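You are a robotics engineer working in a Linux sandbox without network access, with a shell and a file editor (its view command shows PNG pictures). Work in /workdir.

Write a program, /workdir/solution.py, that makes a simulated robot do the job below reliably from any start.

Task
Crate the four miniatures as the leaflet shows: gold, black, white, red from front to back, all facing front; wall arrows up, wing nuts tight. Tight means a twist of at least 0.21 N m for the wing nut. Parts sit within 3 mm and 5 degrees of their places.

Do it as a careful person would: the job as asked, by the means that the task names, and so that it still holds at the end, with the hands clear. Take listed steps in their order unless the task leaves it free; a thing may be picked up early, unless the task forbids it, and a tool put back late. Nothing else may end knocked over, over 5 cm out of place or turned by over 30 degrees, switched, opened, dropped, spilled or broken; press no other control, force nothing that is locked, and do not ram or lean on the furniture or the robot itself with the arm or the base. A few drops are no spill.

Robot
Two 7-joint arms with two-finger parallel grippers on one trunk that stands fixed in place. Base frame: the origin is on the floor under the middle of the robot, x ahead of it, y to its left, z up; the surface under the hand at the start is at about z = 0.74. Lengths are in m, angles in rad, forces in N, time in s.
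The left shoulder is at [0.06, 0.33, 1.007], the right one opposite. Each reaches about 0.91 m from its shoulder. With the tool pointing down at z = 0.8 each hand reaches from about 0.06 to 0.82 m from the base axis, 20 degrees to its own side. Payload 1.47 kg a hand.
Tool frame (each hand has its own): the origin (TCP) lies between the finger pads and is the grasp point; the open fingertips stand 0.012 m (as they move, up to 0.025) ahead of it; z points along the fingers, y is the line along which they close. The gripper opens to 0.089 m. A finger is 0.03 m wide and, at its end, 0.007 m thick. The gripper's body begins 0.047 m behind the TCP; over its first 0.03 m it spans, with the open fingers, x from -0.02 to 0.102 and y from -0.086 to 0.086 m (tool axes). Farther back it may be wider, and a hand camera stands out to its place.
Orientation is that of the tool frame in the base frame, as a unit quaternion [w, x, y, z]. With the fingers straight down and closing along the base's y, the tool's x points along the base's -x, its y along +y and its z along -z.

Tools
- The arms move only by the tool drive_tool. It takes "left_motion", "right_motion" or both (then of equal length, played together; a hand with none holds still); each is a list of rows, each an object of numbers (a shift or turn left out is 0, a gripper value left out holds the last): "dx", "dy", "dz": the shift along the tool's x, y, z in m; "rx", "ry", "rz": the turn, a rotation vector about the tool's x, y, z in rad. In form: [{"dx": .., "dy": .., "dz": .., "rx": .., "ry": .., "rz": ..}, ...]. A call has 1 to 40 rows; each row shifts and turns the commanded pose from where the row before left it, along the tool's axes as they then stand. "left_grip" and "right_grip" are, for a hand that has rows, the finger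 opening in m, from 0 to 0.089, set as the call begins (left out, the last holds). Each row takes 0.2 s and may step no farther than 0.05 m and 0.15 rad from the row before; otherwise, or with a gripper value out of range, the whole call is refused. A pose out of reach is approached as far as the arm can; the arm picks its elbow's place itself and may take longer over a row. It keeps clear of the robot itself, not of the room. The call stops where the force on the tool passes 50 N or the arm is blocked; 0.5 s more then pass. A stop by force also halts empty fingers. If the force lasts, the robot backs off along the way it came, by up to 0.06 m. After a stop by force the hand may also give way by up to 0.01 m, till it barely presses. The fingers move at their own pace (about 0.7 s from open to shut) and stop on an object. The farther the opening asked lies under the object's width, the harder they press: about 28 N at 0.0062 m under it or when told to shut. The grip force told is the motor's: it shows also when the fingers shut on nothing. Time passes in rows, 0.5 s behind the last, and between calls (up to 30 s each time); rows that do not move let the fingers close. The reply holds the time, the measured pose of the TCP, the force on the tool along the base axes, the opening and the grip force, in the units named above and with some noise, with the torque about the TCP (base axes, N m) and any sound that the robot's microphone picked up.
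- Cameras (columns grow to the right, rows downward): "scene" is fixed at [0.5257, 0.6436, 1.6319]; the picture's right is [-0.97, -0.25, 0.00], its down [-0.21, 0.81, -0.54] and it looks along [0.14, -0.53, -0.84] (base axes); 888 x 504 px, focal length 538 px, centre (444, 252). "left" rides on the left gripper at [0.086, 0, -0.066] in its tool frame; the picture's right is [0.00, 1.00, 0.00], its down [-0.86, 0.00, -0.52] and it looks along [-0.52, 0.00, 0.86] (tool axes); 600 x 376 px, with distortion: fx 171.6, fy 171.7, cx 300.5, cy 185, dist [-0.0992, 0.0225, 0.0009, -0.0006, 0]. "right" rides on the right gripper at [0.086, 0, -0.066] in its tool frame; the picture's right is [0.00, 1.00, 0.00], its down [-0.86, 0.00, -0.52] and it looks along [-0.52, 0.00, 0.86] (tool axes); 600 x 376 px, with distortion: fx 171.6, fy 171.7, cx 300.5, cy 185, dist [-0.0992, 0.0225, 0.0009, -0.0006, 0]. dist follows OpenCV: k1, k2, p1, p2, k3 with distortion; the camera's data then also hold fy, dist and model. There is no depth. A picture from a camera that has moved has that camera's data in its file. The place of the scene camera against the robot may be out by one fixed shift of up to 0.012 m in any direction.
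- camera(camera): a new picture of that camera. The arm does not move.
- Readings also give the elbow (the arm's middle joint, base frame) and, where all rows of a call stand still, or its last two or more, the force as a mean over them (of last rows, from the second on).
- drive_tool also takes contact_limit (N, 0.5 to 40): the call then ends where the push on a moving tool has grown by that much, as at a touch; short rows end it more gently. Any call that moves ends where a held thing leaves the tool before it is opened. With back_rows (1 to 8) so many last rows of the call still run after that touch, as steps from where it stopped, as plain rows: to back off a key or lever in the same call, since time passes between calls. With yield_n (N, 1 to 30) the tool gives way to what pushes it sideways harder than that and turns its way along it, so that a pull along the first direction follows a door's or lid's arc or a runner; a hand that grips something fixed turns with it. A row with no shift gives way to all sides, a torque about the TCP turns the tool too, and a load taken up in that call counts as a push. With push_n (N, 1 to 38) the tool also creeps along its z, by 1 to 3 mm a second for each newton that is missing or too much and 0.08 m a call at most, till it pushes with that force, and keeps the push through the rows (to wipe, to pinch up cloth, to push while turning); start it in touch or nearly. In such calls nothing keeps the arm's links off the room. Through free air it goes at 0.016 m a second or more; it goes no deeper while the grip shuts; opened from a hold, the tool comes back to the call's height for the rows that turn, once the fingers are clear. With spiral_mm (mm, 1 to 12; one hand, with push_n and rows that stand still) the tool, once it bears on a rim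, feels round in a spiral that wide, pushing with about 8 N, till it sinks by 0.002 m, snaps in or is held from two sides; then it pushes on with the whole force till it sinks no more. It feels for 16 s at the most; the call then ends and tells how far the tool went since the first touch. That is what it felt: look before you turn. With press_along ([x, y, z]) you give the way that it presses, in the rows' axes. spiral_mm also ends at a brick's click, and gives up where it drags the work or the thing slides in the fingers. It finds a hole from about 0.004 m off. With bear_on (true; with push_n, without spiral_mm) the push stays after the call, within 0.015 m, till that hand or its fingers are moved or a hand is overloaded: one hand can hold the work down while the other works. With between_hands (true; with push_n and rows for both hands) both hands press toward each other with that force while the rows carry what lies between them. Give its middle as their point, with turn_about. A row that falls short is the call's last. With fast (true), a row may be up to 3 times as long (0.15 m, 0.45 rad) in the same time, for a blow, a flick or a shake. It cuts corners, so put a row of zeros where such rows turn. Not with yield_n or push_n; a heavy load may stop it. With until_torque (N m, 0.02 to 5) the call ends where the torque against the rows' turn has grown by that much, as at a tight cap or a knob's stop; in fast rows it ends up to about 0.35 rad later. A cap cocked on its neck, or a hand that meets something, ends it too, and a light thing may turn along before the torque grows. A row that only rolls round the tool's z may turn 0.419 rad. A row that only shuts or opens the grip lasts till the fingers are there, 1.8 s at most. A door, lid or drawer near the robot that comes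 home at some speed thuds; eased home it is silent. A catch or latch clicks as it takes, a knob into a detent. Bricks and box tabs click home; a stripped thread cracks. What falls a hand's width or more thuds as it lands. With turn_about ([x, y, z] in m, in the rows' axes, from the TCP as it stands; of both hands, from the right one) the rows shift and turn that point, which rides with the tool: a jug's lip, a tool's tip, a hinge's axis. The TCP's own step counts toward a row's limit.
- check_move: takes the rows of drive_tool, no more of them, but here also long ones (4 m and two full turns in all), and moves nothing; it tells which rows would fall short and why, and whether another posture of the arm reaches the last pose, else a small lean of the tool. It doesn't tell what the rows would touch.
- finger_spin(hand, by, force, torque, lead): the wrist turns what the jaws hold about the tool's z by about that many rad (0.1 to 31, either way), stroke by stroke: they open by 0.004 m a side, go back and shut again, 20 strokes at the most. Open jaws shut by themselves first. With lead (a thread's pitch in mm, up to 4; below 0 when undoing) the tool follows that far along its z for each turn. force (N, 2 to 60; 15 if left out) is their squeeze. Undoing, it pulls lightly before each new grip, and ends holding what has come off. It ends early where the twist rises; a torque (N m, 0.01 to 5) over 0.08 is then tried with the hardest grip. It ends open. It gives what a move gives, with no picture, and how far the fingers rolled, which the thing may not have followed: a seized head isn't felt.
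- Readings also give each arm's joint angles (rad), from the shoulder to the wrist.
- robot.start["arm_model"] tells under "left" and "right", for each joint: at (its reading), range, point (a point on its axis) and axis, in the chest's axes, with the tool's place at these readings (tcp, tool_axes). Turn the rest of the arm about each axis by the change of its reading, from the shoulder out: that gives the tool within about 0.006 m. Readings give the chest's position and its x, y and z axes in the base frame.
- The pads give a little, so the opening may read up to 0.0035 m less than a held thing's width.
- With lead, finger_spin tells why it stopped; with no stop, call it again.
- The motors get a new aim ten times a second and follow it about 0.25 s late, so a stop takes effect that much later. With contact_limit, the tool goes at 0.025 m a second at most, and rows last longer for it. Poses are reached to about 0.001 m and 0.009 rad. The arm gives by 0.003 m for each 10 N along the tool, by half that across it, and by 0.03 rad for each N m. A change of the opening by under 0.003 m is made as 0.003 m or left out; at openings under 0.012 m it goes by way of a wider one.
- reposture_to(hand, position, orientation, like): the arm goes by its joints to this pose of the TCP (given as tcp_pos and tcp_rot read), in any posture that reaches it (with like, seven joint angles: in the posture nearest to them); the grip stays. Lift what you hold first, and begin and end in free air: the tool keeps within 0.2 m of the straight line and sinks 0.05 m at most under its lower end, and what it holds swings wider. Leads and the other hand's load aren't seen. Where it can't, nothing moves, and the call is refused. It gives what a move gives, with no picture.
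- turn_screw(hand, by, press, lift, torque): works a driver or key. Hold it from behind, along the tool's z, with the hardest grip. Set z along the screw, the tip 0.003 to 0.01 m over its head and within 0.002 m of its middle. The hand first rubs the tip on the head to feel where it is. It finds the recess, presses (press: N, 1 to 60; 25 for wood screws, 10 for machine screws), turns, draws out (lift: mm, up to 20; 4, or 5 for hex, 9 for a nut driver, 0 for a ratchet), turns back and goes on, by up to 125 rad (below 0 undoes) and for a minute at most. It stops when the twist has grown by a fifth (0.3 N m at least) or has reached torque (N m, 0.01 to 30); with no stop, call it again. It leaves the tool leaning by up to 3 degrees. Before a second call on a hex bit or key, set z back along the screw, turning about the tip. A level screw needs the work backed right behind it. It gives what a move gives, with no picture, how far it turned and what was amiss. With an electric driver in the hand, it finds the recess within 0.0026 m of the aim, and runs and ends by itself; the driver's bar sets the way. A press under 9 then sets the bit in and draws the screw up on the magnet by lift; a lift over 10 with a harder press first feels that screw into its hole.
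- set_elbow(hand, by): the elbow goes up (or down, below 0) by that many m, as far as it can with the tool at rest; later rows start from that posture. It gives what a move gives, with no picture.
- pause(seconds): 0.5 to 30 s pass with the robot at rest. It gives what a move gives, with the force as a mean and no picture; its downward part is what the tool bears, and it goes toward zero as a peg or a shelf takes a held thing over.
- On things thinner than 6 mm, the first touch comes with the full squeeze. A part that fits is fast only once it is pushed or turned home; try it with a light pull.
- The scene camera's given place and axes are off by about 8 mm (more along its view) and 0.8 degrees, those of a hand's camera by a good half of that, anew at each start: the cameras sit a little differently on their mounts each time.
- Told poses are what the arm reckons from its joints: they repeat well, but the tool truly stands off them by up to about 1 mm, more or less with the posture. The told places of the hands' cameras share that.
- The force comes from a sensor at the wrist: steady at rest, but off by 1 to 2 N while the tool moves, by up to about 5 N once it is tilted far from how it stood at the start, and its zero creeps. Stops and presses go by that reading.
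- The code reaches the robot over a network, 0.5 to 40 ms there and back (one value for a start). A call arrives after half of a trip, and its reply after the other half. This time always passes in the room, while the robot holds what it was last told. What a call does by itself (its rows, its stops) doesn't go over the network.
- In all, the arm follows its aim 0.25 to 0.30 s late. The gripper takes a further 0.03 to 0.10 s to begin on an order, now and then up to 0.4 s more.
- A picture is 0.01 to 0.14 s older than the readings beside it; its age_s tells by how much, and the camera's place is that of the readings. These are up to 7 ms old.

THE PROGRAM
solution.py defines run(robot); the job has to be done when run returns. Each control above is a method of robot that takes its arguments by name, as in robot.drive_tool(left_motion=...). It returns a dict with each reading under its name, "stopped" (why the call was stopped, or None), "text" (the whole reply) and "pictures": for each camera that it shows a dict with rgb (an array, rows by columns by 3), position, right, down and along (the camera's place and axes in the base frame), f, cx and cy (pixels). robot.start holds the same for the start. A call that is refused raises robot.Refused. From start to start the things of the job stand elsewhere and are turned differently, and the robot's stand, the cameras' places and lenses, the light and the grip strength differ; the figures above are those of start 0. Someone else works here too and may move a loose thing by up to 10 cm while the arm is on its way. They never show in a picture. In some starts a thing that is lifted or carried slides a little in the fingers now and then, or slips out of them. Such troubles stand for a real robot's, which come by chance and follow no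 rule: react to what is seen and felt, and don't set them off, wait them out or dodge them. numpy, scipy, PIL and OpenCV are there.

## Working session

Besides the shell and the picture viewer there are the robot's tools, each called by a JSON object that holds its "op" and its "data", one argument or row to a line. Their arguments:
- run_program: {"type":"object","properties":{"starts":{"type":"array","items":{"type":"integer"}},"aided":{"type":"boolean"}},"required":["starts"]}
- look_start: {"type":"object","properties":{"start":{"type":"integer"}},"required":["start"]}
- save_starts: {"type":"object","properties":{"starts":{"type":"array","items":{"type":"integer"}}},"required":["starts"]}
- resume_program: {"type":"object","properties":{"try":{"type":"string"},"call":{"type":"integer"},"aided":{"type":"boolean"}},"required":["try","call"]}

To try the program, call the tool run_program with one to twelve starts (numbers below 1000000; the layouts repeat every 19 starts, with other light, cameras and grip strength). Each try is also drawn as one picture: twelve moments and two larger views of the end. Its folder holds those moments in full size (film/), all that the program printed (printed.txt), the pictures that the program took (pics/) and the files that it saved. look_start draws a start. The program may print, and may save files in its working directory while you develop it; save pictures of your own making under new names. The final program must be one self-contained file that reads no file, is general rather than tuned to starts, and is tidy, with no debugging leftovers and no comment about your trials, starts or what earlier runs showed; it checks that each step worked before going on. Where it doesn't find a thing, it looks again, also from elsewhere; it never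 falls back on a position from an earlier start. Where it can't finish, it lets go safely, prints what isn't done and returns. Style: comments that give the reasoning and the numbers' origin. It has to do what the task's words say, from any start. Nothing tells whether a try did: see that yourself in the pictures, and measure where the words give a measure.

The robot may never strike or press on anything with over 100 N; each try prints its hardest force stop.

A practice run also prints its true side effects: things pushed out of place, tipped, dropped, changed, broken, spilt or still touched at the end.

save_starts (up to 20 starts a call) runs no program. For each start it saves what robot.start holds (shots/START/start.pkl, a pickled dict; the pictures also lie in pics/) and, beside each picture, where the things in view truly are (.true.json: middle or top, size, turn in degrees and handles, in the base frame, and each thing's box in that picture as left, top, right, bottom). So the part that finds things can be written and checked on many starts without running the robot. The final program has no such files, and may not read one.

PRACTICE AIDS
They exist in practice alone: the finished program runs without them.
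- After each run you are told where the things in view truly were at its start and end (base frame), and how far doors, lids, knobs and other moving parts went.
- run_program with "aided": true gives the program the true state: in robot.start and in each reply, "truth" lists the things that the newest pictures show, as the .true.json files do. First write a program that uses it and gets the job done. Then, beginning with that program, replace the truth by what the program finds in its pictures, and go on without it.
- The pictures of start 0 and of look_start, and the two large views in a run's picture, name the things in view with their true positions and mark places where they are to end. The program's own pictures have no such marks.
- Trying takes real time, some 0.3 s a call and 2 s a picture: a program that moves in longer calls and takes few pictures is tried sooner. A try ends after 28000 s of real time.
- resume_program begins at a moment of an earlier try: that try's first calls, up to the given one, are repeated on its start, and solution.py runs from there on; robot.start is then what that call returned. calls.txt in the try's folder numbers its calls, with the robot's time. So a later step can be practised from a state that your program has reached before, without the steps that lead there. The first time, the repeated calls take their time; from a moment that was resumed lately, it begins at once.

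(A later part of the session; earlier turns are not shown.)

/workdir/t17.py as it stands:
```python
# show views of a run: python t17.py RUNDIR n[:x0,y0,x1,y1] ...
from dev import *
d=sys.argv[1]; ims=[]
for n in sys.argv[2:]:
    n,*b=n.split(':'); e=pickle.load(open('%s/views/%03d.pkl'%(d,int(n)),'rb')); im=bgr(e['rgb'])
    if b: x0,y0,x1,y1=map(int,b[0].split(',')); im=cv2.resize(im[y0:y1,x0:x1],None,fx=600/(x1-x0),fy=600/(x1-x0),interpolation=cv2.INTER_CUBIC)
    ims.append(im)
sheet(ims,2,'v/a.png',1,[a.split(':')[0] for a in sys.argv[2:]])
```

{"op": "run_program", "data": {
  "starts": [54,55,56,57,60,62,64,65,66,67,69,72]
}}

```text
start 54: the program ran to its end; ended at 774 s after 372 calls; force stops 0; side effects: none; picture: runs/023_start54/film.png
truly, at the start (base frame, m): gold framed miniature middle [0.617, 0.27, 0.794], turned -90.0 degrees; crate wall middle [0.697, 0.435, 0.805], turned -90.0 degrees; black framed miniature middle [0.457, 0.27, 0.794], turned -90.0 degrees; crate wall middle [0.617, 0.435, 0.805], turned -90.0 degrees; white framed miniature middle [0.697, 0.27, 0.794], turned -90.0 degrees; crate wall middle [0.537, 0.435, 0.805], turned -90.0 degrees; red framed miniature middle [0.537, 0.27, 0.794], turned -90.0 degrees; crate wall middle [0.457, 0.435, 0.805], turned -90.0 degrees; black foam comb middle [0.492, -0.05, 0.762], turned -90.0 degrees; blue foam comb middle [0.682, -0.044, 0.761], turned -97.0 degrees; lid batten middle [0.499, 0.085, 0.755], turned 0.0 degrees; black foam comb middle [0.492, -0.108, 0.762], turned -90.0 degrees; blue foam comb middle [0.657, -0.108, 0.761], turned -90.0 degrees; lid batten middle [0.447, 0.085, 0.755], turned 0.0 degrees; crate lid middle [0.604, -0.26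, 0.763], turned 175.0 degrees; wing nut middle [0.477, -0.17, 0.758], turned 0.0 degrees
truly, at the end (base frame, m): gold framed miniature middle [0.588, 0.085, 0.826], turned -90.0 degrees; crate wall middle [0.697, 0.435, 0.805], turned -90.0 degrees; black framed miniature middle [0.619, 0.086, 0.826], turned -90.0 degrees; crate wall middle [0.617, 0.435, 0.805], turned -90.0 degrees; white framed miniature middle [0.652, 0.086, 0.826], turned -90.0 degrees; crate wall middle [0.537, 0.435, 0.805], turned -90.0 degrees; red framed miniature middle [0.684, 0.088, 0.826], turned -89.0 degrees; crate wall middle [0.457, 0.435, 0.805], turned -90.0 degrees; black foam comb middle [0.636, 0.045, 0.784], turned -90.0 degrees; blue foam comb middle [0.682, -0.044, 0.761], turned -97.0 degrees; lid batten middle [0.499, 0.085, 0.755], turned 0.0 degrees; black foam comb middle [0.635, 0.125, 0.784], turned -90.0 degrees; blue foam comb middle [0.635, 0.125, 0.869], turned -89.0 degrees; lid batten middle [0.437, -0.015, 0.755], turned 0.0 degrees; crate lid middle [0.604, -0.26, 0.763], turned 176.0 degrees; wing nut middle [0.477, -0.17, 0.758], turned 0.0 degrees
Stopped, as the blue comb is not where it should be.  Not done: 1 x blue comb, 4 x wall, 1 x lid, 2 x batten, 4 x nut

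start 55: the program ran to its end; ended at 2091 s after 1079 calls; force stops 0; side effects: none; picture: runs/023_start55/film.png
truly, at the start (base frame, m): gold framed miniature middle [0.567, 0.22, 0.794], turned -90.0 degrees; crate wall middle [0.647, 0.385, 0.805], turned -90.0 degrees; black framed miniature middle [0.407, 0.22, 0.794], turned -90.0 degrees; crate wall middle [0.567, 0.385, 0.805], turned -90.0 degrees; white framed miniature middle [0.647, 0.22, 0.794], turned -90.0 degrees; crate wall middle [0.487, 0.385, 0.805], turned -90.0 degrees; red framed miniature middle [0.487, 0.22, 0.794], turned -90.0 degrees; crate wall middle [0.407, 0.385, 0.805], turned -90.0 degrees; black foam comb middle [0.442, -0.1, 0.762], turned -90.0 degrees; blue foam comb middle [0.607, -0.1, 0.761], turned -90.0 degrees; lid batten middle [0.449, 0.035, 0.755], turned 0.0 degrees; black foam comb middle [0.356, -0.262, 0.761], turned -21.0 degrees; blue foam comb middle [0.562, -0.197, 0.761], turned -54.0 degrees; lid batten middle [0.397, 0.035, 0.755], turned 0.0 degrees; crate lid middle [0.581, -0.411, 0.762], turned 113.0 degrees; wing nut middle [0.427, -0.22, 0.758], turned 0.0 degrees
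truly, at the end (base frame, m): crate wall middle [0.586, 0.111, 0.827], turned 178.0 degrees; crate wall middle [0.582, -0.042, 0.827], turned 178.0 degrees; lid batten middle [0.582, -0.045, 0.895], turned 88.0 degrees; lid batten middle [0.587, 0.114, 0.895], turned 88.0 degrees; crate lid middle [0.585, 0.035, 0.897], turned 88.0 degrees; wing nut middle [0.502, -0.044, 0.91], turned 51.0 degrees; wing nut middle [0.506, 0.117, 0.91], turned 50.0 degrees; wing nut middle [0.667, 0.113, 0.91], turned 53.0 degrees; wing nut middle [0.662, -0.048, 0.91], turned 48.0 degrees
The crate is packed and shut.

start 56: the program ran to its end; ended at 2696 s after 1478 calls; force stops 0; side effects: none; picture: runs/023_start56/film.png
truly, at the start (base frame, m): gold framed miniature middle [0.617, 0.27, 0.794], turned -90.0 degrees; crate wall middle [0.697, 0.435, 0.805], turned -90.0 degrees; black framed miniature middle [0.457, 0.27, 0.794], turned -90.0 degrees; crate wall middle [0.617, 0.435, 0.805], turned -90.0 degrees; white framed miniature middle [0.697, 0.27, 0.794], turned -90.0 degrees; crate wall middle [0.537, 0.435, 0.805], turned -90.0 degrees; red framed miniature middle [0.537, 0.27, 0.794], turned -90.0 degrees; crate wall middle [0.457, 0.435, 0.805], turned -90.0 degrees; black foam comb middle [0.492, -0.05, 0.762], turned -90.0 degrees; blue foam comb middle [0.657, -0.05, 0.761], turned -90.0 degrees; lid batten middle [0.499, 0.085, 0.755], turned 0.0 degrees; black foam comb middle [0.492, -0.108, 0.762], turned -90.0 degrees; blue foam comb middle [0.692, -0.118, 0.761], turned -91.0 degrees; lid batten middle [0.403, 0.165, 0.753], turned -170.0 degrees; crate lid middle [0.711, -0.309, 0.763], turned -110.0 degrees;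 wing nut middle [0.478, -0.203, 0.755], turned 69.0 degrees
truly, at the end (base frame, m): crate wall middle [0.569, 0.162, 0.827], turned 179.0 degrees; crate wall middle [0.565, 0.009, 0.827], turned 179.0 degrees; crate wall middle [0.491, 0.088, 0.827], turned -91.0 degrees; lid batten middle [0.565, 0.006, 0.895], turned -91.0 degrees; lid batten middle [0.568, 0.165, 0.895], turned -91.0 degrees; crate lid middle [0.567, 0.086, 0.897], turned -91.0 degrees; wing nut middle [0.488, 0.168, 0.91], turned -71.0 degrees; wing nut middle [0.485, 0.007, 0.91], turned 50.0 degrees; wing nut middle [0.646, 0.004, 0.91], turned -40.0 degrees; wing nut middle [0.649, 0.165, 0.91], turned 23.0 degrees; crate base middle [0.567, 0.086, 0.831], turned -91.0 degrees
The crate is packed and shut.

start 57: the program ran to its end; ended at 44 s after 27 calls; force stops 0; side effects: none; picture: runs/023_start57/film.png
truly, at the start (base frame, m): gold framed miniature middle [0.617, 0.22, 0.794], turned -90.0 degrees; crate wall middle [0.697, 0.385, 0.805], turned -90.0 degrees; black framed miniature middle [0.457, 0.22, 0.794], turned -90.0 degrees; crate wall middle [0.617, 0.385, 0.805], turned -90.0 degrees; white framed miniature middle [0.697, 0.22, 0.794], turned -90.0 degrees; crate wall middle [0.537, 0.385, 0.805], turned -90.0 degrees; red framed miniature middle [0.537, 0.22, 0.794], turned -90.0 degrees; crate wall middle [0.457, 0.385, 0.805], turned -90.0 degrees; black foam comb middle [0.492, -0.1, 0.762], turned -90.0 degrees; blue foam comb middle [0.657, -0.1, 0.761], turned -90.0 degrees; lid batten middle [0.499, 0.035, 0.755], turned 0.0 degrees; black foam comb middle [0.428, -0.275, 0.762], turned -7.0 degrees; blue foam comb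 middle [0.657, -0.158, 0.761], turned -90.0 degrees; lid batten middle [0.408, 0.026, 0.754], turned 14.0 degrees; crate lid middle [0.656, -0.368, 0.763], turned 90.0 degrees; wing nut middle [0.599, -0.245, 0.756], turned 169.0 degrees
truly, at the end (base frame, m): gold framed miniature middle [0.617, 0.22, 0.794], turned -90.0 degrees; crate wall middle [0.697, 0.385, 0.805], turned -90.0 degrees; black framed miniature middle [0.457, 0.22, 0.794], turned -90.0 degrees; crate wall middle [0.617, 0.385, 0.805], turned -90.0 degrees; white framed miniature middle [0.697, 0.22, 0.794], turned -90.0 degrees; crate wall middle [0.537, 0.385, 0.805], turned -90.0 degrees; red framed miniature middle [0.537, 0.22, 0.794], turned -90.0 degrees; crate wall middle [0.457, 0.385, 0.805], turned -90.0 degrees; black foam comb middle [0.492, -0.1, 0.762], turned -90.0 degrees; blue foam comb middle [0.657, -0.1, 0.761], turned -90.0 degrees; lid batten middle [0.499, 0.035, 0.755], turned 0.0 degrees; black foam comb middle [0.428, -0.275, 0.762], turned -7.0 degrees; blue foam comb middle [0.657, -0.158, 0.761], turned -90.0 degrees; lid batten middle [0.408, 0.026, 0.754], turned 14.0 degrees; crate lid middle [0.656, -0.368, 0.763], turned 90.0 degrees; wing nut middle [0.599, -0.245, 0.756], turned 169.0 degrees
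Stopped, as the cameras could not be calibrated.  Not done: 2 x black comb, 4 x miniature, 2 x blue comb, 4 x wall, 1 x lid, 2 x batten, 4 x nut

start 60: the program ran to its end; ended at 1074 s after 567 calls; force stops 0; side effects: none; picture: runs/023_start60/film.png
truly, at the start (base frame, m): gold framed miniature middle [0.467, 0.17, 0.794], turned -90.0 degrees; crate wall middle [0.547, 0.335, 0.805], turned -90.0 degrees; black framed miniature middle [0.307, 0.17, 0.794], turned -90.0 degrees; crate wall middle [0.467, 0.335, 0.805], turned -90.0 degrees; white framed miniature middle [0.547, 0.17, 0.794], turned -90.0 degrees; crate wall middle [0.387, 0.335, 0.805], turned -90.0 degrees; red framed miniature middle [0.387, 0.17, 0.794], turned -90.0 degrees; crate wall middle [0.307, 0.335, 0.805], turned -90.0 degrees; black foam comb middle [0.342, -0.15, 0.762], turned -90.0 degrees; blue foam comb middle [0.507, -0.15, 0.761], turned -90.0 degrees; lid batten middle [0.349, -0.015, 0.755], turned 0.0 degrees; black foam comb middle [0.265, -0.362, 0.762], turned -166.0 degrees; blue foam comb middle [0.507, -0.208, 0.761], turned -90.0 degrees; lid batten middle [0.297, -0.015, 0.755], turned 0.0 degrees; crate lid middle [0.487, -0.345, 0.763], turned -90.0 degrees; wing nut middle [0.431, -0.471, 0.747], turned -83.0 degrees
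truly, at the end (base frame, m): crate wall middle [0.485, 0.061, 0.827], turned 180.0 degrees; crate wall middle [0.486, -0.091, 0.827], turned 180.0 degrees; crate wall middle [0.409, -0.015, 0.827], turned -90.0 degrees; lid batten middle [0.387, -0.015, 0.758], turned -177.0 degrees; lid batten middle [0.485, 0.066, 0.895], turned -90.0 degrees; crate lid middle [0.486, -0.015, 0.897], turned -90.0 degrees; wing nut middle [0.431, -0.471, 0.747], turned -83.0 degrees; wing nut middle [0.327, -0.32, 0.758], turned 0.0 degrees; wing nut middle [0.361, -0.389, 0.755], turned -55.0 degrees; wing nut middle [0.388, -0.49, 0.747], turned -66.0 degrees
Stopped, as no batten can be brought to its place.  Not done: 1 x batten, 4 x nut

start 62: the program ran to its end; ended at 1385 s after 741 calls; force stops 0; side effects: none; picture: runs/023_start62/film.png
truly, at the start (base frame, m): gold framed miniature middle [0.467, 0.27, 0.794], turned -90.0 degrees; crate wall middle [0.547, 0.435, 0.805], turned -90.0 degrees; black framed miniature middle [0.307, 0.27, 0.794], turned -90.0 degrees; crate wall middle [0.467, 0.435, 0.805], turned -90.0 degrees; white framed miniature middle [0.547, 0.27, 0.794], turned -90.0 degrees; crate wall middle [0.387, 0.435, 0.805], turned -90.0 degrees; red framed miniature middle [0.387, 0.27, 0.794], turned -90.0 degrees; crate wall middle [0.307, 0.435, 0.805], turned -90.0 degrees; black foam comb middle [0.356, 0.002, 0.762], turned 11.0 degrees; blue foam comb middle [0.507, -0.05, 0.761], turned -90.0 degrees; lid batten middle [0.344, 0.193, 0.755], turned -2.0 degrees; black foam comb middle [0.245, -0.308, 0.759], turned 165.0 degrees; blue foam comb middle [0.583, -0.114, 0.761], turned -113.0 degrees; lid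 batten middle [0.297, 0.085, 0.755], turned 0.0 degrees; crate lid middle [0.48, -0.302, 0.763], turned 125.0 degrees; wing nut middle [0.327, -0.17, 0.758], turned 0.0 degrees
truly, at the end (base frame, m): crate wall middle [0.485, 0.162, 0.827], turned 180.0 degrees; crate wall middle [0.484, 0.008, 0.827], turned 180.0 degrees; crate wall middle [0.408, 0.085, 0.827], turned -90.0 degrees; lid batten middle [0.484, 0.005, 0.895], turned -91.0 degrees; lid batten middle [0.486, 0.165, 0.895], turned 89.0 degrees; crate lid middle [0.486, 0.085, 0.897], turned 89.0 degrees; wing nut middle [0.403, 0.005, 0.91], turned 56.0 degrees; wing nut middle [0.327, -0.22, 0.758], turned 0.0 degrees; wing nut middle [0.328, -0.365, 0.747], turned -33.0 degrees; wing nut middle [0.335, -0.255, 0.755], turned 80.0 degrees; crate base middle [0.485, 0.085, 0.831], turned -90.0 degrees; crating job board middle [0.427, 0.085, 0.754], turned -90.0 degrees
Stopped, as the nut is not where it should be.  Not done: 3 x nut

start 64: the program ran to its end; ended at 300 s after 147 calls; force stops 0; side effects: none; picture: runs/023_start64/film.png
truly, at the start (base frame, m): gold framed miniature middle [0.617, 0.22, 0.794], turned -90.0 degrees; crate wall middle [0.697, 0.385, 0.805], turned -90.0 degrees; black framed miniature middle [0.457, 0.22, 0.794], turned -90.0 degrees; crate wall middle [0.617, 0.385, 0.805], turned -90.0 degrees; white framed miniature middle [0.697, 0.22, 0.794], turned -90.0 degrees; crate wall middle [0.537, 0.385, 0.805], turned -90.0 degrees; red framed miniature middle [0.537, 0.22, 0.794], turned -90.0 degrees; crate wall middle [0.457, 0.385, 0.805], turned -90.0 degrees; black foam comb middle [0.492, -0.1, 0.762], turned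 -90.0 degrees; blue foam comb middle [0.657, -0.1, 0.761], turned -90.0 degrees; lid batten middle [0.499, 0.035, 0.755], turned 0.0 degrees; black foam comb middle [0.492, -0.158, 0.762], turned -90.0 degrees; blue foam comb middle [0.657, -0.158, 0.761], turned -90.0 degrees; lid batten middle [0.447, 0.035, 0.755], turned 0.0 degrees; crate lid middle [0.716, -0.33, 0.763], turned 103.0 degrees; wing nut middle [0.583, -0.402, 0.748], turned -106.0 degrees
truly, at the end (base frame, m): gold framed miniature middle [0.62, 0.22, 0.794], turned -90.0 degrees; crate wall middle [0.697, 0.385, 0.805], turned -90.0 degrees; black framed miniature middle [0.457, 0.22, 0.794], turned -90.0 degrees; crate wall middle [0.617, 0.385, 0.805], turned -90.0 degrees; white framed miniature middle [0.697, 0.22, 0.794], turned -90.0 degrees; crate wall middle [0.537, 0.385, 0.805], turned -90.0 degrees; red framed miniature middle [0.57, 0.22, 0.782], turned -90.0 degrees; crate wall middle [0.457, 0.385, 0.805], turned -90.0 degrees; black foam comb middle [0.635, 0.075, 0.784], turned -90.0 degrees; blue foam comb middle [0.657, -0.1, 0.761], turned -90.0 degrees; lid batten middle [0.438, -0.166, 0.755], turned 0.0 degrees; black foam comb middle [0.635, -0.004, 0.784], turned -90.0 degrees; blue foam comb middle [0.657, -0.158, 0.761], turned -90.0 degrees; lid batten middle [0.447, 0.035, 0.755], turned 0.0 degrees; crate lid middle [0.716, -0.33, 0.763], turned 103.0 degrees; wing nut middle [0.583, -0.402, 0.748], turned -106.0 degrees
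Stopped, as a miniature can't be found.  Not done: 4 x miniature, 2 x blue comb, 4 x wall, 1 x lid, 2 x batten, 4 x nut

start 65: the program ran to its end; ended at 2381 s after 1201 calls; force stops 0; side effects: none; picture: runs/023_start65/film.png
truly, at the start (base frame, m): gold framed miniature middle [0.467, 0.22, 0.794], turned -90.0 degrees; crate wall middle [0.547, 0.385, 0.805], turned -90.0 degrees; black framed miniature middle [0.307, 0.22, 0.794], turned -90.0 degrees; crate wall middle [0.467, 0.385, 0.805], turned -90.0 degrees; white framed miniature middle [0.547, 0.22, 0.794], turned -90.0 degrees; crate wall middle [0.387, 0.385, 0.805], turned -90.0 degrees; red framed miniature middle [0.387, 0.22, 0.794], turned -90.0 degrees; crate wall middle [0.307, 0.385, 0.805], turned -90.0 degrees; black foam comb middle [0.342, -0.1, 0.762], turned -90.0 degrees; blue foam comb middle [0.507, -0.1, 0.761], turned -90.0 degrees; lid batten middle [0.349, 0.035, 0.755], turned 0.0 degrees; black foam comb middle [0.342, -0.158, 0.762], turned -90.0 degrees; blue foam comb middle [0.5, -0.177, 0.761], turned 94.0 degrees; lid batten middle [0.275, 0.224, 0.755], turned -179.0 degrees; crate lid middle [0.492, -0.326, 0.763], turned -102.0 degrees; wing nut middle [0.331, -0.426, 0.747], turned 81.0 degrees
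truly, at the end (base frame, m): crate wall middle [0.482, 0.111, 0.827], turned -180.0 degrees; crate wall middle [0.483, -0.042, 0.827], turned -180.0 degrees; crate wall middle [0.407, 0.034, 0.827], turned -89.0 degrees; lid batten middle [0.483, -0.045, 0.895], turned -90.0 degrees; lid batten middle [0.482, 0.115, 0.895], turned 90.0 degrees; crate lid middle [0.484, 0.035, 0.897], turned -90.0 degrees; wing nut middle [0.563, 0.116, 0.91], turned 54.0 degrees; wing nut middle [0.402, 0.115, 0.91], turned 50.0 degrees; wing nut middle [0.403, -0.046, 0.91], turned 53.0 degrees; wing nut middle [0.465, -0.233, 0.758], turned 16.0 degrees; crate base middle [0.483, 0.035, 0.831], turned -90.0 degrees; crating job board middle [0.427, 0.035, 0.754], turned -90.0 degrees
Stopped, as the nut is not where it should be.  Not done: 1 x nut

start 66: the program ran to its end; ended at 428 s after 192 calls; force stops 0; side effects: none; picture: runs/023_start66/film.png
truly, at the start (base frame, m): gold framed miniature middle [0.667, 0.27, 0.794], turned -90.0 degrees; crate wall middle [0.747, 0.435, 0.805], turned -90.0 degrees; black framed miniature middle [0.507, 0.27, 0.794], turned -90.0 degrees; crate wall middle [0.667, 0.435, 0.805], turned -90.0 degrees; white framed miniature middle [0.747, 0.27, 0.794], turned -90.0 degrees; crate wall middle [0.587, 0.435, 0.805], turned -90.0 degrees; red framed miniature middle [0.587, 0.27, 0.794], turned -90.0 degrees; crate wall middle [0.507, 0.435, 0.805], turned -90.0 degrees; black foam comb middle [0.542, -0.05, 0.762], turned -90.0 degrees; blue foam comb middle [0.707, -0.05, 0.761], turned -90.0 degrees; lid batten middle [0.54, 0.101, 0.755], turned 166.0 degrees; black foam comb middle [0.542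, -0.108, 0.762], turned -90.0 degrees; blue foam comb middle [0.501, -0.321, 0.761], turned 17.0 degrees; lid batten middle [0.475, 0.075, 0.755], turned -1.0 degrees; crate lid middle [0.782, -0.266, 0.763], turned -149.0 degrees; wing nut middle [0.575, -0.176, 0.756], turned 94.0 degrees
truly, at the end (base frame, m): gold framed miniature middle [0.667, 0.27, 0.794], turned -90.0 degrees; crate wall middle [0.747, 0.435, 0.805], turned -90.0 degrees; black framed miniature middle [0.507, 0.27, 0.794], turned -90.0 degrees; crate wall middle [0.667, 0.435, 0.805], turned -90.0 degrees; white framed miniature middle [0.697, 0.096, 0.824], turned -90.0 degrees; crate wall middle [0.587, 0.435, 0.805], turned -90.0 degrees; red framed miniature middle [0.737, 0.085, 0.826], turned -90.0 degrees; crate wall middle [0.507, 0.435, 0.805], turned -90.0 degrees; black foam comb middle [0.686, 0.044, 0.784], turned -90.0 degrees; blue foam comb middle [0.707, -0.05, 0.761], turned -90.0 degrees; lid batten middle [0.528, -0.105, 0.755], turned -180.0 degrees; black foam comb middle [0.686, 0.124, 0.784], turned -90.0 degrees; blue foam comb middle [0.501, -0.321, 0.761], turned 17.0 degrees; lid batten middle [0.488, -0.105, 0.755], turned 0.0 degrees; crate lid middle [0.782, -0.266, 0.763], turned -149.0 degrees; wing nut middle [0.575, -0.174, 0.755], turned 94.0 degrees
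Stopped, as a miniature can't be found.  Not done: 3 x miniature, 2 x blue comb, 4 x wall, 1 x lid, 2 x batten, 4 x nut

start 67: the program ran to its end; ended at 1417 s after 731 calls; force stops 0; side effects: none; picture: runs/023_start67/film.png
truly, at the start (base frame, m): gold framed miniature middle [0.517, 0.22, 0.794], turned -90.0 degrees; crate wall middle [0.597, 0.385, 0.805], turned -90.0 degrees; black framed miniature middle [0.357, 0.22, 0.794], turned -90.0 degrees; crate wall middle [0.517, 0.385, 0.805], turned -90.0 degrees; white framed miniature middle [0.597, 0.22, 0.794], turned -90.0 degrees; crate wall middle [0.437, 0.385, 0.805], turned -90.0 degrees; red framed miniature middle [0.437, 0.22, 0.794], turned -90.0 degrees; crate wall middle [0.357, 0.385, 0.805], turned -90.0 degrees; black foam comb middle [0.392, -0.1, 0.762], turned -90.0 degrees; blue foam comb middle [0.557, -0.1, 0.761], turned -90.0 degrees; lid batten middle [0.399, 0.035, 0.755], turned 0.0 degrees; black foam comb middle [0.392, -0.158, 0.762], turned -90.0 degrees; blue foam comb middle [0.557, -0.158, 0.761], turned -90.0 degrees; lid batten middle [0.304, 0.111, 0.752], turned 173.0 degrees; crate lid middle [0.518, -0.389, 0.763], turned -100.0 degrees; wing nut middle [0.488, -0.223, 0.756], turned 170.0 degrees
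truly, at the end (base frame, m): crate wall middle [0.536, 0.112, 0.827], turned 180.0 degrees; crate wall middle [0.534, -0.042, 0.827], turned 179.0 degrees; crate wall middle [0.458, 0.035, 0.827], turned -90.0 degrees; lid batten middle [0.535, 0.116, 0.895], turned -91.0 degrees; lid batten middle [0.534, -0.045, 0.895], turned 90.0 degrees; crate lid middle [0.536, 0.036, 0.897], turned -90.0 degrees; wing nut middle [0.489, -0.224, 0.755], turned 171.0 degrees; wing nut middle [0.412, -0.16, 0.755], turned -176.0 degrees; wing nut middle [0.453, -0.045, 0.91], turned 50.0 degrees; wing nut middle [0.601, -0.241, 0.755], turned -40.0 degrees

start 69: the program ran to its end; ended at 59 s after 35 calls; force stops 0; side effects: none; picture: runs/023_start69/film.png
truly, at the start (base frame, m): gold framed miniature middle [0.567, 0.17, 0.794], turned -90.0 degrees; crate wall middle [0.647, 0.335, 0.805], turned -90.0 degrees; black framed miniature middle [0.407, 0.17, 0.794], turned -90.0 degrees; crate wall middle [0.567, 0.335, 0.805], turned -90.0 degrees; white framed miniature middle [0.647, 0.17, 0.794], turned -90.0 degrees; crate wall middle [0.487, 0.335, 0.805], turned -90.0 degrees; red framed miniature middle [0.487, 0.17, 0.794], turned -90.0 degrees; crate wall middle [0.407, 0.335, 0.805], turned -90.0 degrees; black foam comb middle [0.442, -0.15, 0.762], turned -90.0 degrees; blue foam comb middle [0.607, -0.15, 0.761], turned -90.0 degrees; lid batten middle [0.449, -0.015, 0.755], turned 0.0 degrees; black foam comb middle [0.442, -0.208, 0.762], turned -90.0 degrees; blue foam comb middle [0.607, -0.208, 0.761], turned -90.0 degrees; lid batten middle [0.397, -0.015, 0.755], turned 0.0 degrees; crate lid middle [0.587, -0.345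, 0.763], turned -90.0 degrees; wing nut middle [0.456, -0.365, 0.756], turned 10.0 degrees
truly, at the end (base frame, m): gold framed miniature middle [0.567, 0.17, 0.794], turned -90.0 degrees; crate wall middle [0.647, 0.335, 0.805], turned -90.0 degrees; black framed miniature middle [0.407, 0.17, 0.794], turned -90.0 degrees; crate wall middle [0.567, 0.335, 0.805], turned -90.0 degrees; white framed miniature middle [0.647, 0.17, 0.794], turned -90.0 degrees; crate wall middle [0.487, 0.335, 0.805], turned -90.0 degrees; red framed miniature middle [0.487, 0.17, 0.794], turned -90.0 degrees; crate wall middle [0.407, 0.335, 0.805], turned -90.0 degrees; black foam comb middle [0.442, -0.15, 0.762], turned -90.0 degrees; blue foam comb middle [0.607, -0.15, 0.761], turned -90.0 degrees; lid batten middle [0.449, -0.015, 0.755], turned 0.0 degrees; black foam comb middle [0.442, -0.208, 0.762], turned -90.0 degrees; blue foam comb middle [0.607, -0.208, 0.761], turned -90.0 degrees; lid batten middle [0.397, -0.015, 0.755], turned 0.0 degrees; crate lid middle [0.587, -0.345, 0.763], turned -90.0 degrees; wing nut middle [0.456, -0.365, 0.756], turned 10.0 degrees
Stopped, as no spot on the mat is free.  Not done: 2 x black comb, 4 x miniature, 2 x blue comb, 4 x wall, 1 x lid, 2 x batten, 4 x nut

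start 72: the program ran to its end; ended at 2376 s after 1215 calls; force stops 0; side effects: none; picture: runs/023_start72/film.png
truly, at the start (base frame, m): gold framed miniature middle [0.567, 0.27, 0.794], turned -90.0 degrees; crate wall middle [0.647, 0.435, 0.805], turned -90.0 degrees; black framed miniature middle [0.407, 0.27, 0.794], turned -90.0 degrees; crate wall middle [0.567, 0.435, 0.805], turned -90.0 degrees; white framed miniature middle [0.647, 0.27, 0.794], turned -90.0 degrees; crate wall middle [0.487, 0.435, 0.805], turned -90.0 degrees; red framed miniature middle [0.487, 0.27, 0.794], turned -90.0 degrees; crate wall middle [0.407, 0.435, 0.805], turned -90.0 degrees; black foam comb middle [0.442, -0.05, 0.762], turned -90.0 degrees; blue foam comb middle [0.656, -0.059, 0.761], turned -93.0 degrees; lid batten middle [0.471, 0.097, 0.755], turned 179.0 degrees; black foam comb middle [0.331, -0.143, 0.753], turned 8.0 degrees; blue foam comb middle [0.607, -0.108, 0.761], turned -90.0 degrees; lid batten middle [0.397, 0.085, 0.755], turned 0.0 degrees; crate lid middle [0.637, -0.244, 0.763], turned 16.0 degrees; wing nut middle [0.441, -0.199, 0.756], turned -151.0 degrees
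truly, at the end (base frame, m): crate wall middle [0.563, 0.161, 0.827], turned 180.0 degrees; crate wall middle [0.562, 0.008, 0.827], turned 180.0 degrees; crate wall middle [0.486, 0.085, 0.827], turned -90.0 degrees; lid batten middle [0.562, 0.005, 0.895], turned 90.0 degrees; lid batten middle [0.563, 0.165, 0.895], turned 90.0 degrees; crate lid middle [0.562, 0.085, 0.897], turned 90.0 degrees; wing nut middle [0.644, 0.164, 0.91], turned 143.0 degrees; wing nut middle [0.482, 0.004, 0.91], turned -126.0 degrees; wing nut middle [0.643, 0.003, 0.91], turned 49.0 degrees; wing nut middle [0.483, 0.165, 0.91], turned -131.0 degrees; crating job board middle [0.527, 0.085, 0.754], turned -90.0 degrees; crate base middle [0.563, 0.084, 0.831], turned -90.0 degrees
The crate is packed and shut.
```

```bash
cd /workdir; cat > tr.sh <<'E'
#!/bin/bash
# tr.sh PREFIX: troubles per run
for d in runs/$1*; do echo "== ${d#runs/} $(grep -o 'TOUCH.*' $d/log.txt | cut -c1-26)"; grep -E "TROUBLE|SOUGHT|FLIPPED|Error|go failed|HOME|NO ASIDE|fork blocked|feel \(np" $d/log.txt | sed 's/cpu *[0-9.]*//; s/array//g; s/np.float64//g; s/  */ /g; s/\[None, None\]//; s/\.[0-9]* / /g' | cut -c1-${3:-125} | head -${2:-8}; done
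E
chmod +x tr.sh; ./tr.sh 023 9
```

```text
== 023_start54 TOUCH rise 0.43 z 749.13 2
 277 NO ASIDE batten [([498.47, 84.75, 755.13])]
 545 TROUBLE the blue comb is not where it should be ["stopped in row 3 (left hand): the force on the tool changed by as much
 563 SOUGHT blue comb [681 -44 761.12] (([681.61, -43.82, 761.07]), ([-0 , -0.02, 1 ])) [65, 66, 67, 68]
 642 TROUBLE the blue comb is not where it should be [None, "stopped in row 3 (right hand): the force on the tool changed by 
 657 SOUGHT blue comb [681 -43 761.06] (([681.62, -43.95, 761 ]), ([ 0 , -0.02, 1 ])) [77, 78, 79, 80]
 673 TROUBLE the blue comb is not where it should be [None, "stopped in row 4 (right hand): the force on the tool changed by 
 688 SOUGHT blue comb [681 -43 760.97] (([681.66, -43.79, 761.14]), ([ 0 , -0.02, 1 ])) [82, 83, 84, 85]
 704 TROUBLE the blue comb is not where it should be [None, "stopped in row 3 (right hand): the force on the tool changed by 
 719 SOUGHT blue comb [681 -43 760.84] (([681.75, -43.82, 760.93]), ([ 0 , -0.03, 1 ])) [87, 88, 89, 90]
== 023_start55 TOUCH rise 0.75 z 748.64 3
2049 HOME [ -0 0 -1 -2 0 -30.88]
2070 HOME [ -1 -1 -1 -1 -0 -32.63]
== 023_start56 TOUCH rise 0.61 z 748.55 2
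 965 TROUBLE the batten has left the fingers ['stopped in row 4 (left hand): the held thing left the tool; the commanded pose
 981 SOUGHT batten [437 -36 753.89] (([437.79, -36.88, 754.06]), ([0., 0., 1.])) [118, 119, 120, 121]
1120 feel ((0.6204527028081998), (-0.5050133102978573))
1613 TROUBLE the nut doesn't go in  [0.0028, 0.0459]
1657 SOUGHT nut [ 435 -134 759 ] (([ 437.93, -129.97, 757.37]), ([ 0 , -0.01, 1 ])) [201, 202, 203, 204]
1668 TROUBLE the nut is not where it should be  [0.016, 0.0459]
1679 SOUGHT nut [ 437 -129 757.37] (([532.89, -97.48, 757.39]), ([-0 , -0.01, 1 ])) [208, 209, 210, 211]
1856 feel ((1.4997879545751227), (0.02522085072652457))
2169 feel ((-0.44878740594178307), (-0.662261175268523))
== 023_start57 
== 023_start60 TOUCH rise 1.55 z 748.84 3
 133 TROUBLE the black comb has left the fingers [None, 'stopped in row 7 (right hand): the held thing left the tool; the com
 142 SOUGHT black comb [ 341 -149 761.46] (([ 341.63, -149.52, 760.92]), ([ 0., -0., 1.])) [24, 25, 26, 27]
 265 feel ((-0.7986358206358025), (-0.04669931474206407))
 610 TROUBLE the blue comb has left the fingers [None, 'stopped in row 19 (right hand): the held thing left the tool; the com
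 620 SOUGHT blue comb [ 507 -206 760.69] (([ 506.77, -206.84, 760.52]), ([ 0., -0., 1.])) [81, 82, 83, 84]
1038 go failed right [ 0 -0 -0 2 1 0 -1.92] [ 0 -0 0 2 -1 0 1.65] None
1046 TROUBLE the batten has left the fingers  [0.0188, 0.0]
1054 SOUGHT batten [348 -13 754.45] (([386.31, -13.81, 757.24]), ([0., 1., 0.])) [135, 136, 137, 138]
1054 NO ASIDE batten [([386.31, -13.81, 757.24])]
== 023_start62 TOUCH rise 0.45 z 748.79 2
1285 TROUBLE the nut is not where it should be  [0.032, 0.0191]
1299 SOUGHT nut [ 327 -220 757.98] (([ 327.41, -228.29, 754 ]), ([-0.11, 0.99, -0.12])) [154, 155, 156, 157]
1309 TROUBLE the nut is not where it should be  [0.032, 0.0191]
1323 SOUGHT nut [ 327 -228 754 ] (([ 326.68, -220.16, 757.64]), ([-0., -0., 1.])) [161, 162, 163, 164]
1333 TROUBLE the nut is not where it should be  [0.032, 0.0191]
1347 SOUGHT nut [ 326 -220 757.64] (([ 328.33, -227.95, 756.09]), ([-0.09, 0.99, 0.07])) [168, 169, 170, 171]
1356 TROUBLE the nut is not where it should be  [0.032, 0.0191]
1371 SOUGHT nut [ 328 -227 756.09] (([ 326.76, -220.47, 757.87]), ([-0., -0., 1.])) [175, 176, 177, 178]
1381 TROUBLE the nut is not where it should be  [0.032, 0.0191]
== 023_start64 TOUCH rise 0.63 z 748.60 3
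 285 TROUBLE the miniature has left the fingers ['stopped in row 5 (left hand): the held thing left the tool; the commanded p
 297 SOUGHT miniature [536 219 793.67] None [33, 34, 35, 36]
== 023_start65 TOUCH rise 0.53 z 748.25 3
 222 NO ASIDE batten [([275.36, 224.37, 754.25])]
 382 TROUBLE the miniature has left the fingers ['stopped in row 6 (left hand): the held thing left the tool; the commanded p
 398 SOUGHT miniature [306 220 793 ] (([307.56, 220.08, 792 ]), ([0 , 0.01, 1 ])) [51, 52, 53, 54]
 534 TROUBLE the blue comb is not where it should be [None, "stopped in row 4 (right hand): the force on the tool changed by 
 548 SOUGHT blue comb [507 -99 760.56] (([507.07, -99.72, 759.47]), ([-0., 0., 1.])) [70, 71, 72, 73]
 805 feel ((-0.7986358206358025), (-0.04669931474206407))
 999 TROUBLE the batten is not where it should be  [0.0186, 0.0319]
1015 SOUGHT batten [348 35 754 ] (([300.64, -40.69, 753.41]), ([ 0., -0., 1.])) [130, 131, 132, 133]
1165 feel ((-0.7986358206358025), (-0.04669931474206407))
== 023_start66 TOUCH rise 1.00 z 749.04 2
 411 go failed left [ 0 0 0 0 -0 1 -1.19] [ 0 0 0 0 -0 1 -1.21] stopped (left hand): the held thing left the tool; the comman
 414 TROUBLE the miniature has left the fingers  [0.0, 0.032]
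 425 SOUGHT miniature [747 269 794.44] None [41, 42, 43, 44]
== 023_start67 TOUCH rise 0.92 z 749.09 2
1004 go failed right [ 0 0 0 1 -0 0 -0.98] [ 0 -0 0 2 -1 1 2.36] None
1007 go failed right [ 0 0 0 1 -0 0 -0.98] [ 0 -0 0 2 -1 1 2.36] None
1278 TROUBLE the right hand was stopped on its way down [None, 'stopped in row 35 (right hand): the held thing left the tool;
1293 SOUGHT nut [ 456 -258 755.89] (([ 411.55, -157.38, 753.52]), ([ 0.16, 0.95, -0.28])) [145, 146, 147, 148]
1328 go failed right [ 0 0 0 2 -0 0 -1.13] [ 0 0 0 2 -1 1 2.43] None
1330 go failed right [ 0 0 0 2 -0 0 -1.14] [ 0 0 0 2 -1 1 2.43] None
1333 go failed right [ 0 -0 0 2 -0 1 -1.14] [ 0 0 0 2 -1 1 2.43] None
1335 TROUBLE the right arm found no way  [0.0318, 0.0311]
1361 SOUGHT nut [ 489 -222 755.79] (([ 489.66, -223.43, 755.69]), ([ 0.04, 1 , -0.02])) [153, 154, 155, 156]
== 023_start69 
== 023_start72 TOUCH rise 0.77 z 748.49 2
 212 SOUGHT black comb [446 -74 762.74] (([447.15, -86.21, 760 ]), ([-0., -0., 1.])) [25, 26, 27, 28]
1213 TROUBLE the nut is not where it should be  [0.032, 0.046]
1225 SOUGHT nut [ 410 -134 761.16] (([ 383.73, -142.61, 757.71]), ([ 0 , -0.01, 1 ])) [146, 147, 148, 149]
1308 feel ((-0.7986358206358025), (-0.04669931474206407))
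1786 TROUBLE the nut is not where it should be  [0.0191, 0.046]
1798 SOUGHT nut [ 409 -135 759.67] (([ 375.95, -143.02, 758.67]), ([ 0.03, -0.02, 1 ])) [179, 180, 181, 182]
1890 feel ((0.6204527028081998), (-0.5050133102978573))
2168 feel ((0.5573653674777324), (0.5738848727196183))
2332 HOME [-24 0 0 -0 -0 -21.37]
```

```bash
cd /workdir && python t17.py runs/023_start64 33:150,40,450,228 36:150,40,450,228 && cp v/a.png v/b.png && python t17.py runs/023_start66 41:150,40,450,228 44:150,40,450,228 && python -c "
import cv2,numpy as np
cv2.imwrite('v/a.png',np.vstack([cv2.imread('v/b.png'),cv2.imread('v/a.png')]))"; grep -B3 -A1 "held thing" runs/023_start64/calls.txt | cut -c1-220 | head; head -c 600 runs/023_start64/calls.txt
```

```text
1 4.8 s reposture_to
2 8.6 s reposture_to
3 8.6 s camera
4 10.1 s reposture_to
5 11.3 s reposture_to
6 11.3 s camera
7 12.8 s reposture_to
8 12.8 s camera
9 14.8 s reposture_to
10 14.8 s camera
11 16.1 s reposture_to
12 16.1 s camera
13 19.6 s reposture_to
14 19.6 s camera
15 21.8 s reposture_to
16 21.8 s camera
17 25.1 s reposture_to
18 25.1 s camera
19 28.4 s reposture_to
20 31.4 s reposture_to
21 31.4 s camera
22 35.4 s reposture_to
23 35.4 s camera
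24 37.4 s reposture_to
25 37.4 s camera
26 44.6 s reposture_to
27 44.6 s camera
28 46.3 s reposture_to
29 46.3 s camera
30 47.8 s reposture_to
```

View /workdir/v/a.png

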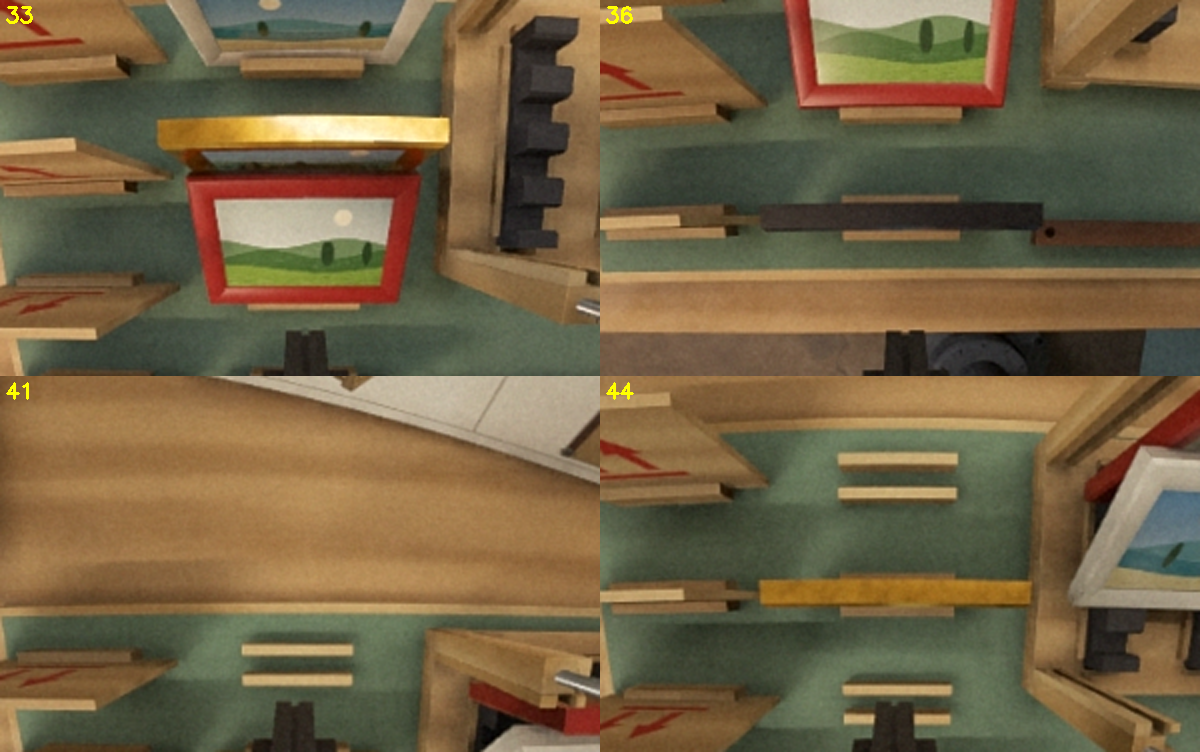

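```bash
cd /workdir; ls; wc -l src/[0-9]*.py; cat build.sh; cat src/x15.py; cat src/x_dev.py
```

```text
__pycache__
ba.py
bak
build.sh
cache_0.pkl
cache_1.pkl
cache_10.pkl
cache_11.pkl
cache_13.pkl
cache_14.pkl
cache_15.pkl
cache_16.pkl
cache_17.pkl
cache_18.pkl
cache_2.pkl
cache_3.pkl
cache_4.pkl
cache_5.pkl
cache_6.pkl
cache_7.pkl
cache_8.pkl
cache_9.pkl
cal.pkl
dev.py
geo.py
kin.py
lg.sh
met.py
pics
runs
shots
solution.py
src
start0
sub.py
t1.py
t10.py
t11.py
t12.py
t13.py
t14.py
t15.py
t16.py
t17.py
t18.py
t19.py
t2.py
t20.py
t21.py
t22.py
t23.py
t24.py
t25.py
t26.py
t3.py
t4.py
t5.py
t6.py
t7.py
t8.py
t9.py
tr.sh
util.py
v
    82 src/10_geometry.py
   236 src/20_shapes.py
   226 src/30_fit.py
   220 src/40_arm.py
   330 src/50_find.py
   223 src/60_plan.py
   260 src/70_job.py
   394 src/80_handle.py
   220 src/90_pack.py
  2191 total
#!/bin/bash
# ./build.sh [extra dev file]: concatenates the final sources (plus dev hooks and a dev file) into solution.py
cd /workdir; if [ -n "$1" ]; then cat src/[1-9][0-9]_*.py src/x_dev.py $1 > solution.py; else cat src/[1-9][0-9]_*.py > solution.py; fi; python -m py_compile solution.py
_run=run
def run(robot):
    try: _run(robot)
    except Exception: note(traceback.format_exc()); save(_CELL[0],'end')

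# ---- dev only
import pickle,time,os,traceback
np.set_printoptions(precision=2,suppress=True,linewidth=200)
_T0=time.process_time(); _CELL=[None]; VIEWS=[]
def note(*a):
    if a[0]=='CELL': _CELL[0]=a[1]; return
    if a[0]=='SAVE': save(_CELL[0],a[1])
    c=_CELL[0]; t=max(x.reply['time'] for x in c.arms) if c else 0
    with open('log.txt','a') as f: print('%6.1f cpu%5.1f'%(t,time.process_time()-_T0),*a,file=f)
_view=Arm.view
def _v(self,picture):
    v=_view(self,picture); v.n=len(VIEWS); c=_CELL[0]
    e=dict(tag='',h=self.hand,rgb=v.rgb.astype(np.uint8),tool=v.tool,focal=v.focal,centre=v.centre,lens=v.lens,opening=self.opening,time=self.reply['time'])
    VIEWS.append(e); os.makedirs('views',exist_ok=True); pickle.dump(e,open('views/%03d.pkl'%v.n,'wb')); return v
Arm.view=_v
def state(c): return dict(things=[dict(kind=t.kind,pose=t.pose,hand=t.hand,colour=t.colour,seat=t.seat,vague=t.vague,origin=t.origin) for t in c.things],mounts={a.hand:(a.mount.pose,a.mount.colour) for a in c.arms},edges=c.edges,offsets={a.hand:a.offset for a in c.arms},n=len(VIEWS))
def save(c,name): pickle.dump(state(c),open(name+'.pkl','wb'))
def restore(c,path):
    s=pickle.load(open(path,'rb')); c.things[:]=[]
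    for d in s['things']:
        t=Thing(d['kind'],d['pose']); t.hand,t.colour,t.seat=d['hand'],d['colour'],d['seat']; t.vague=d.get('vague',t.vague); t.origin=d.get('origin'); c.things.append(t)
    c.board,c.crate=[[t for t in c.things if t.kind==k][0] for k in('board','crate')]
    c.edges=s['edges']; c.room.furnish(c.board,*c.edges)
    for a in c.arms:
        a.mount.pose,a.mount.colour=s['mounts'][a.hand]; a.offset=s['offsets'][a.hand]; a.aim=a.pose
        a.held=next((t for t in c.things if t.hand==a.hand),None)
```

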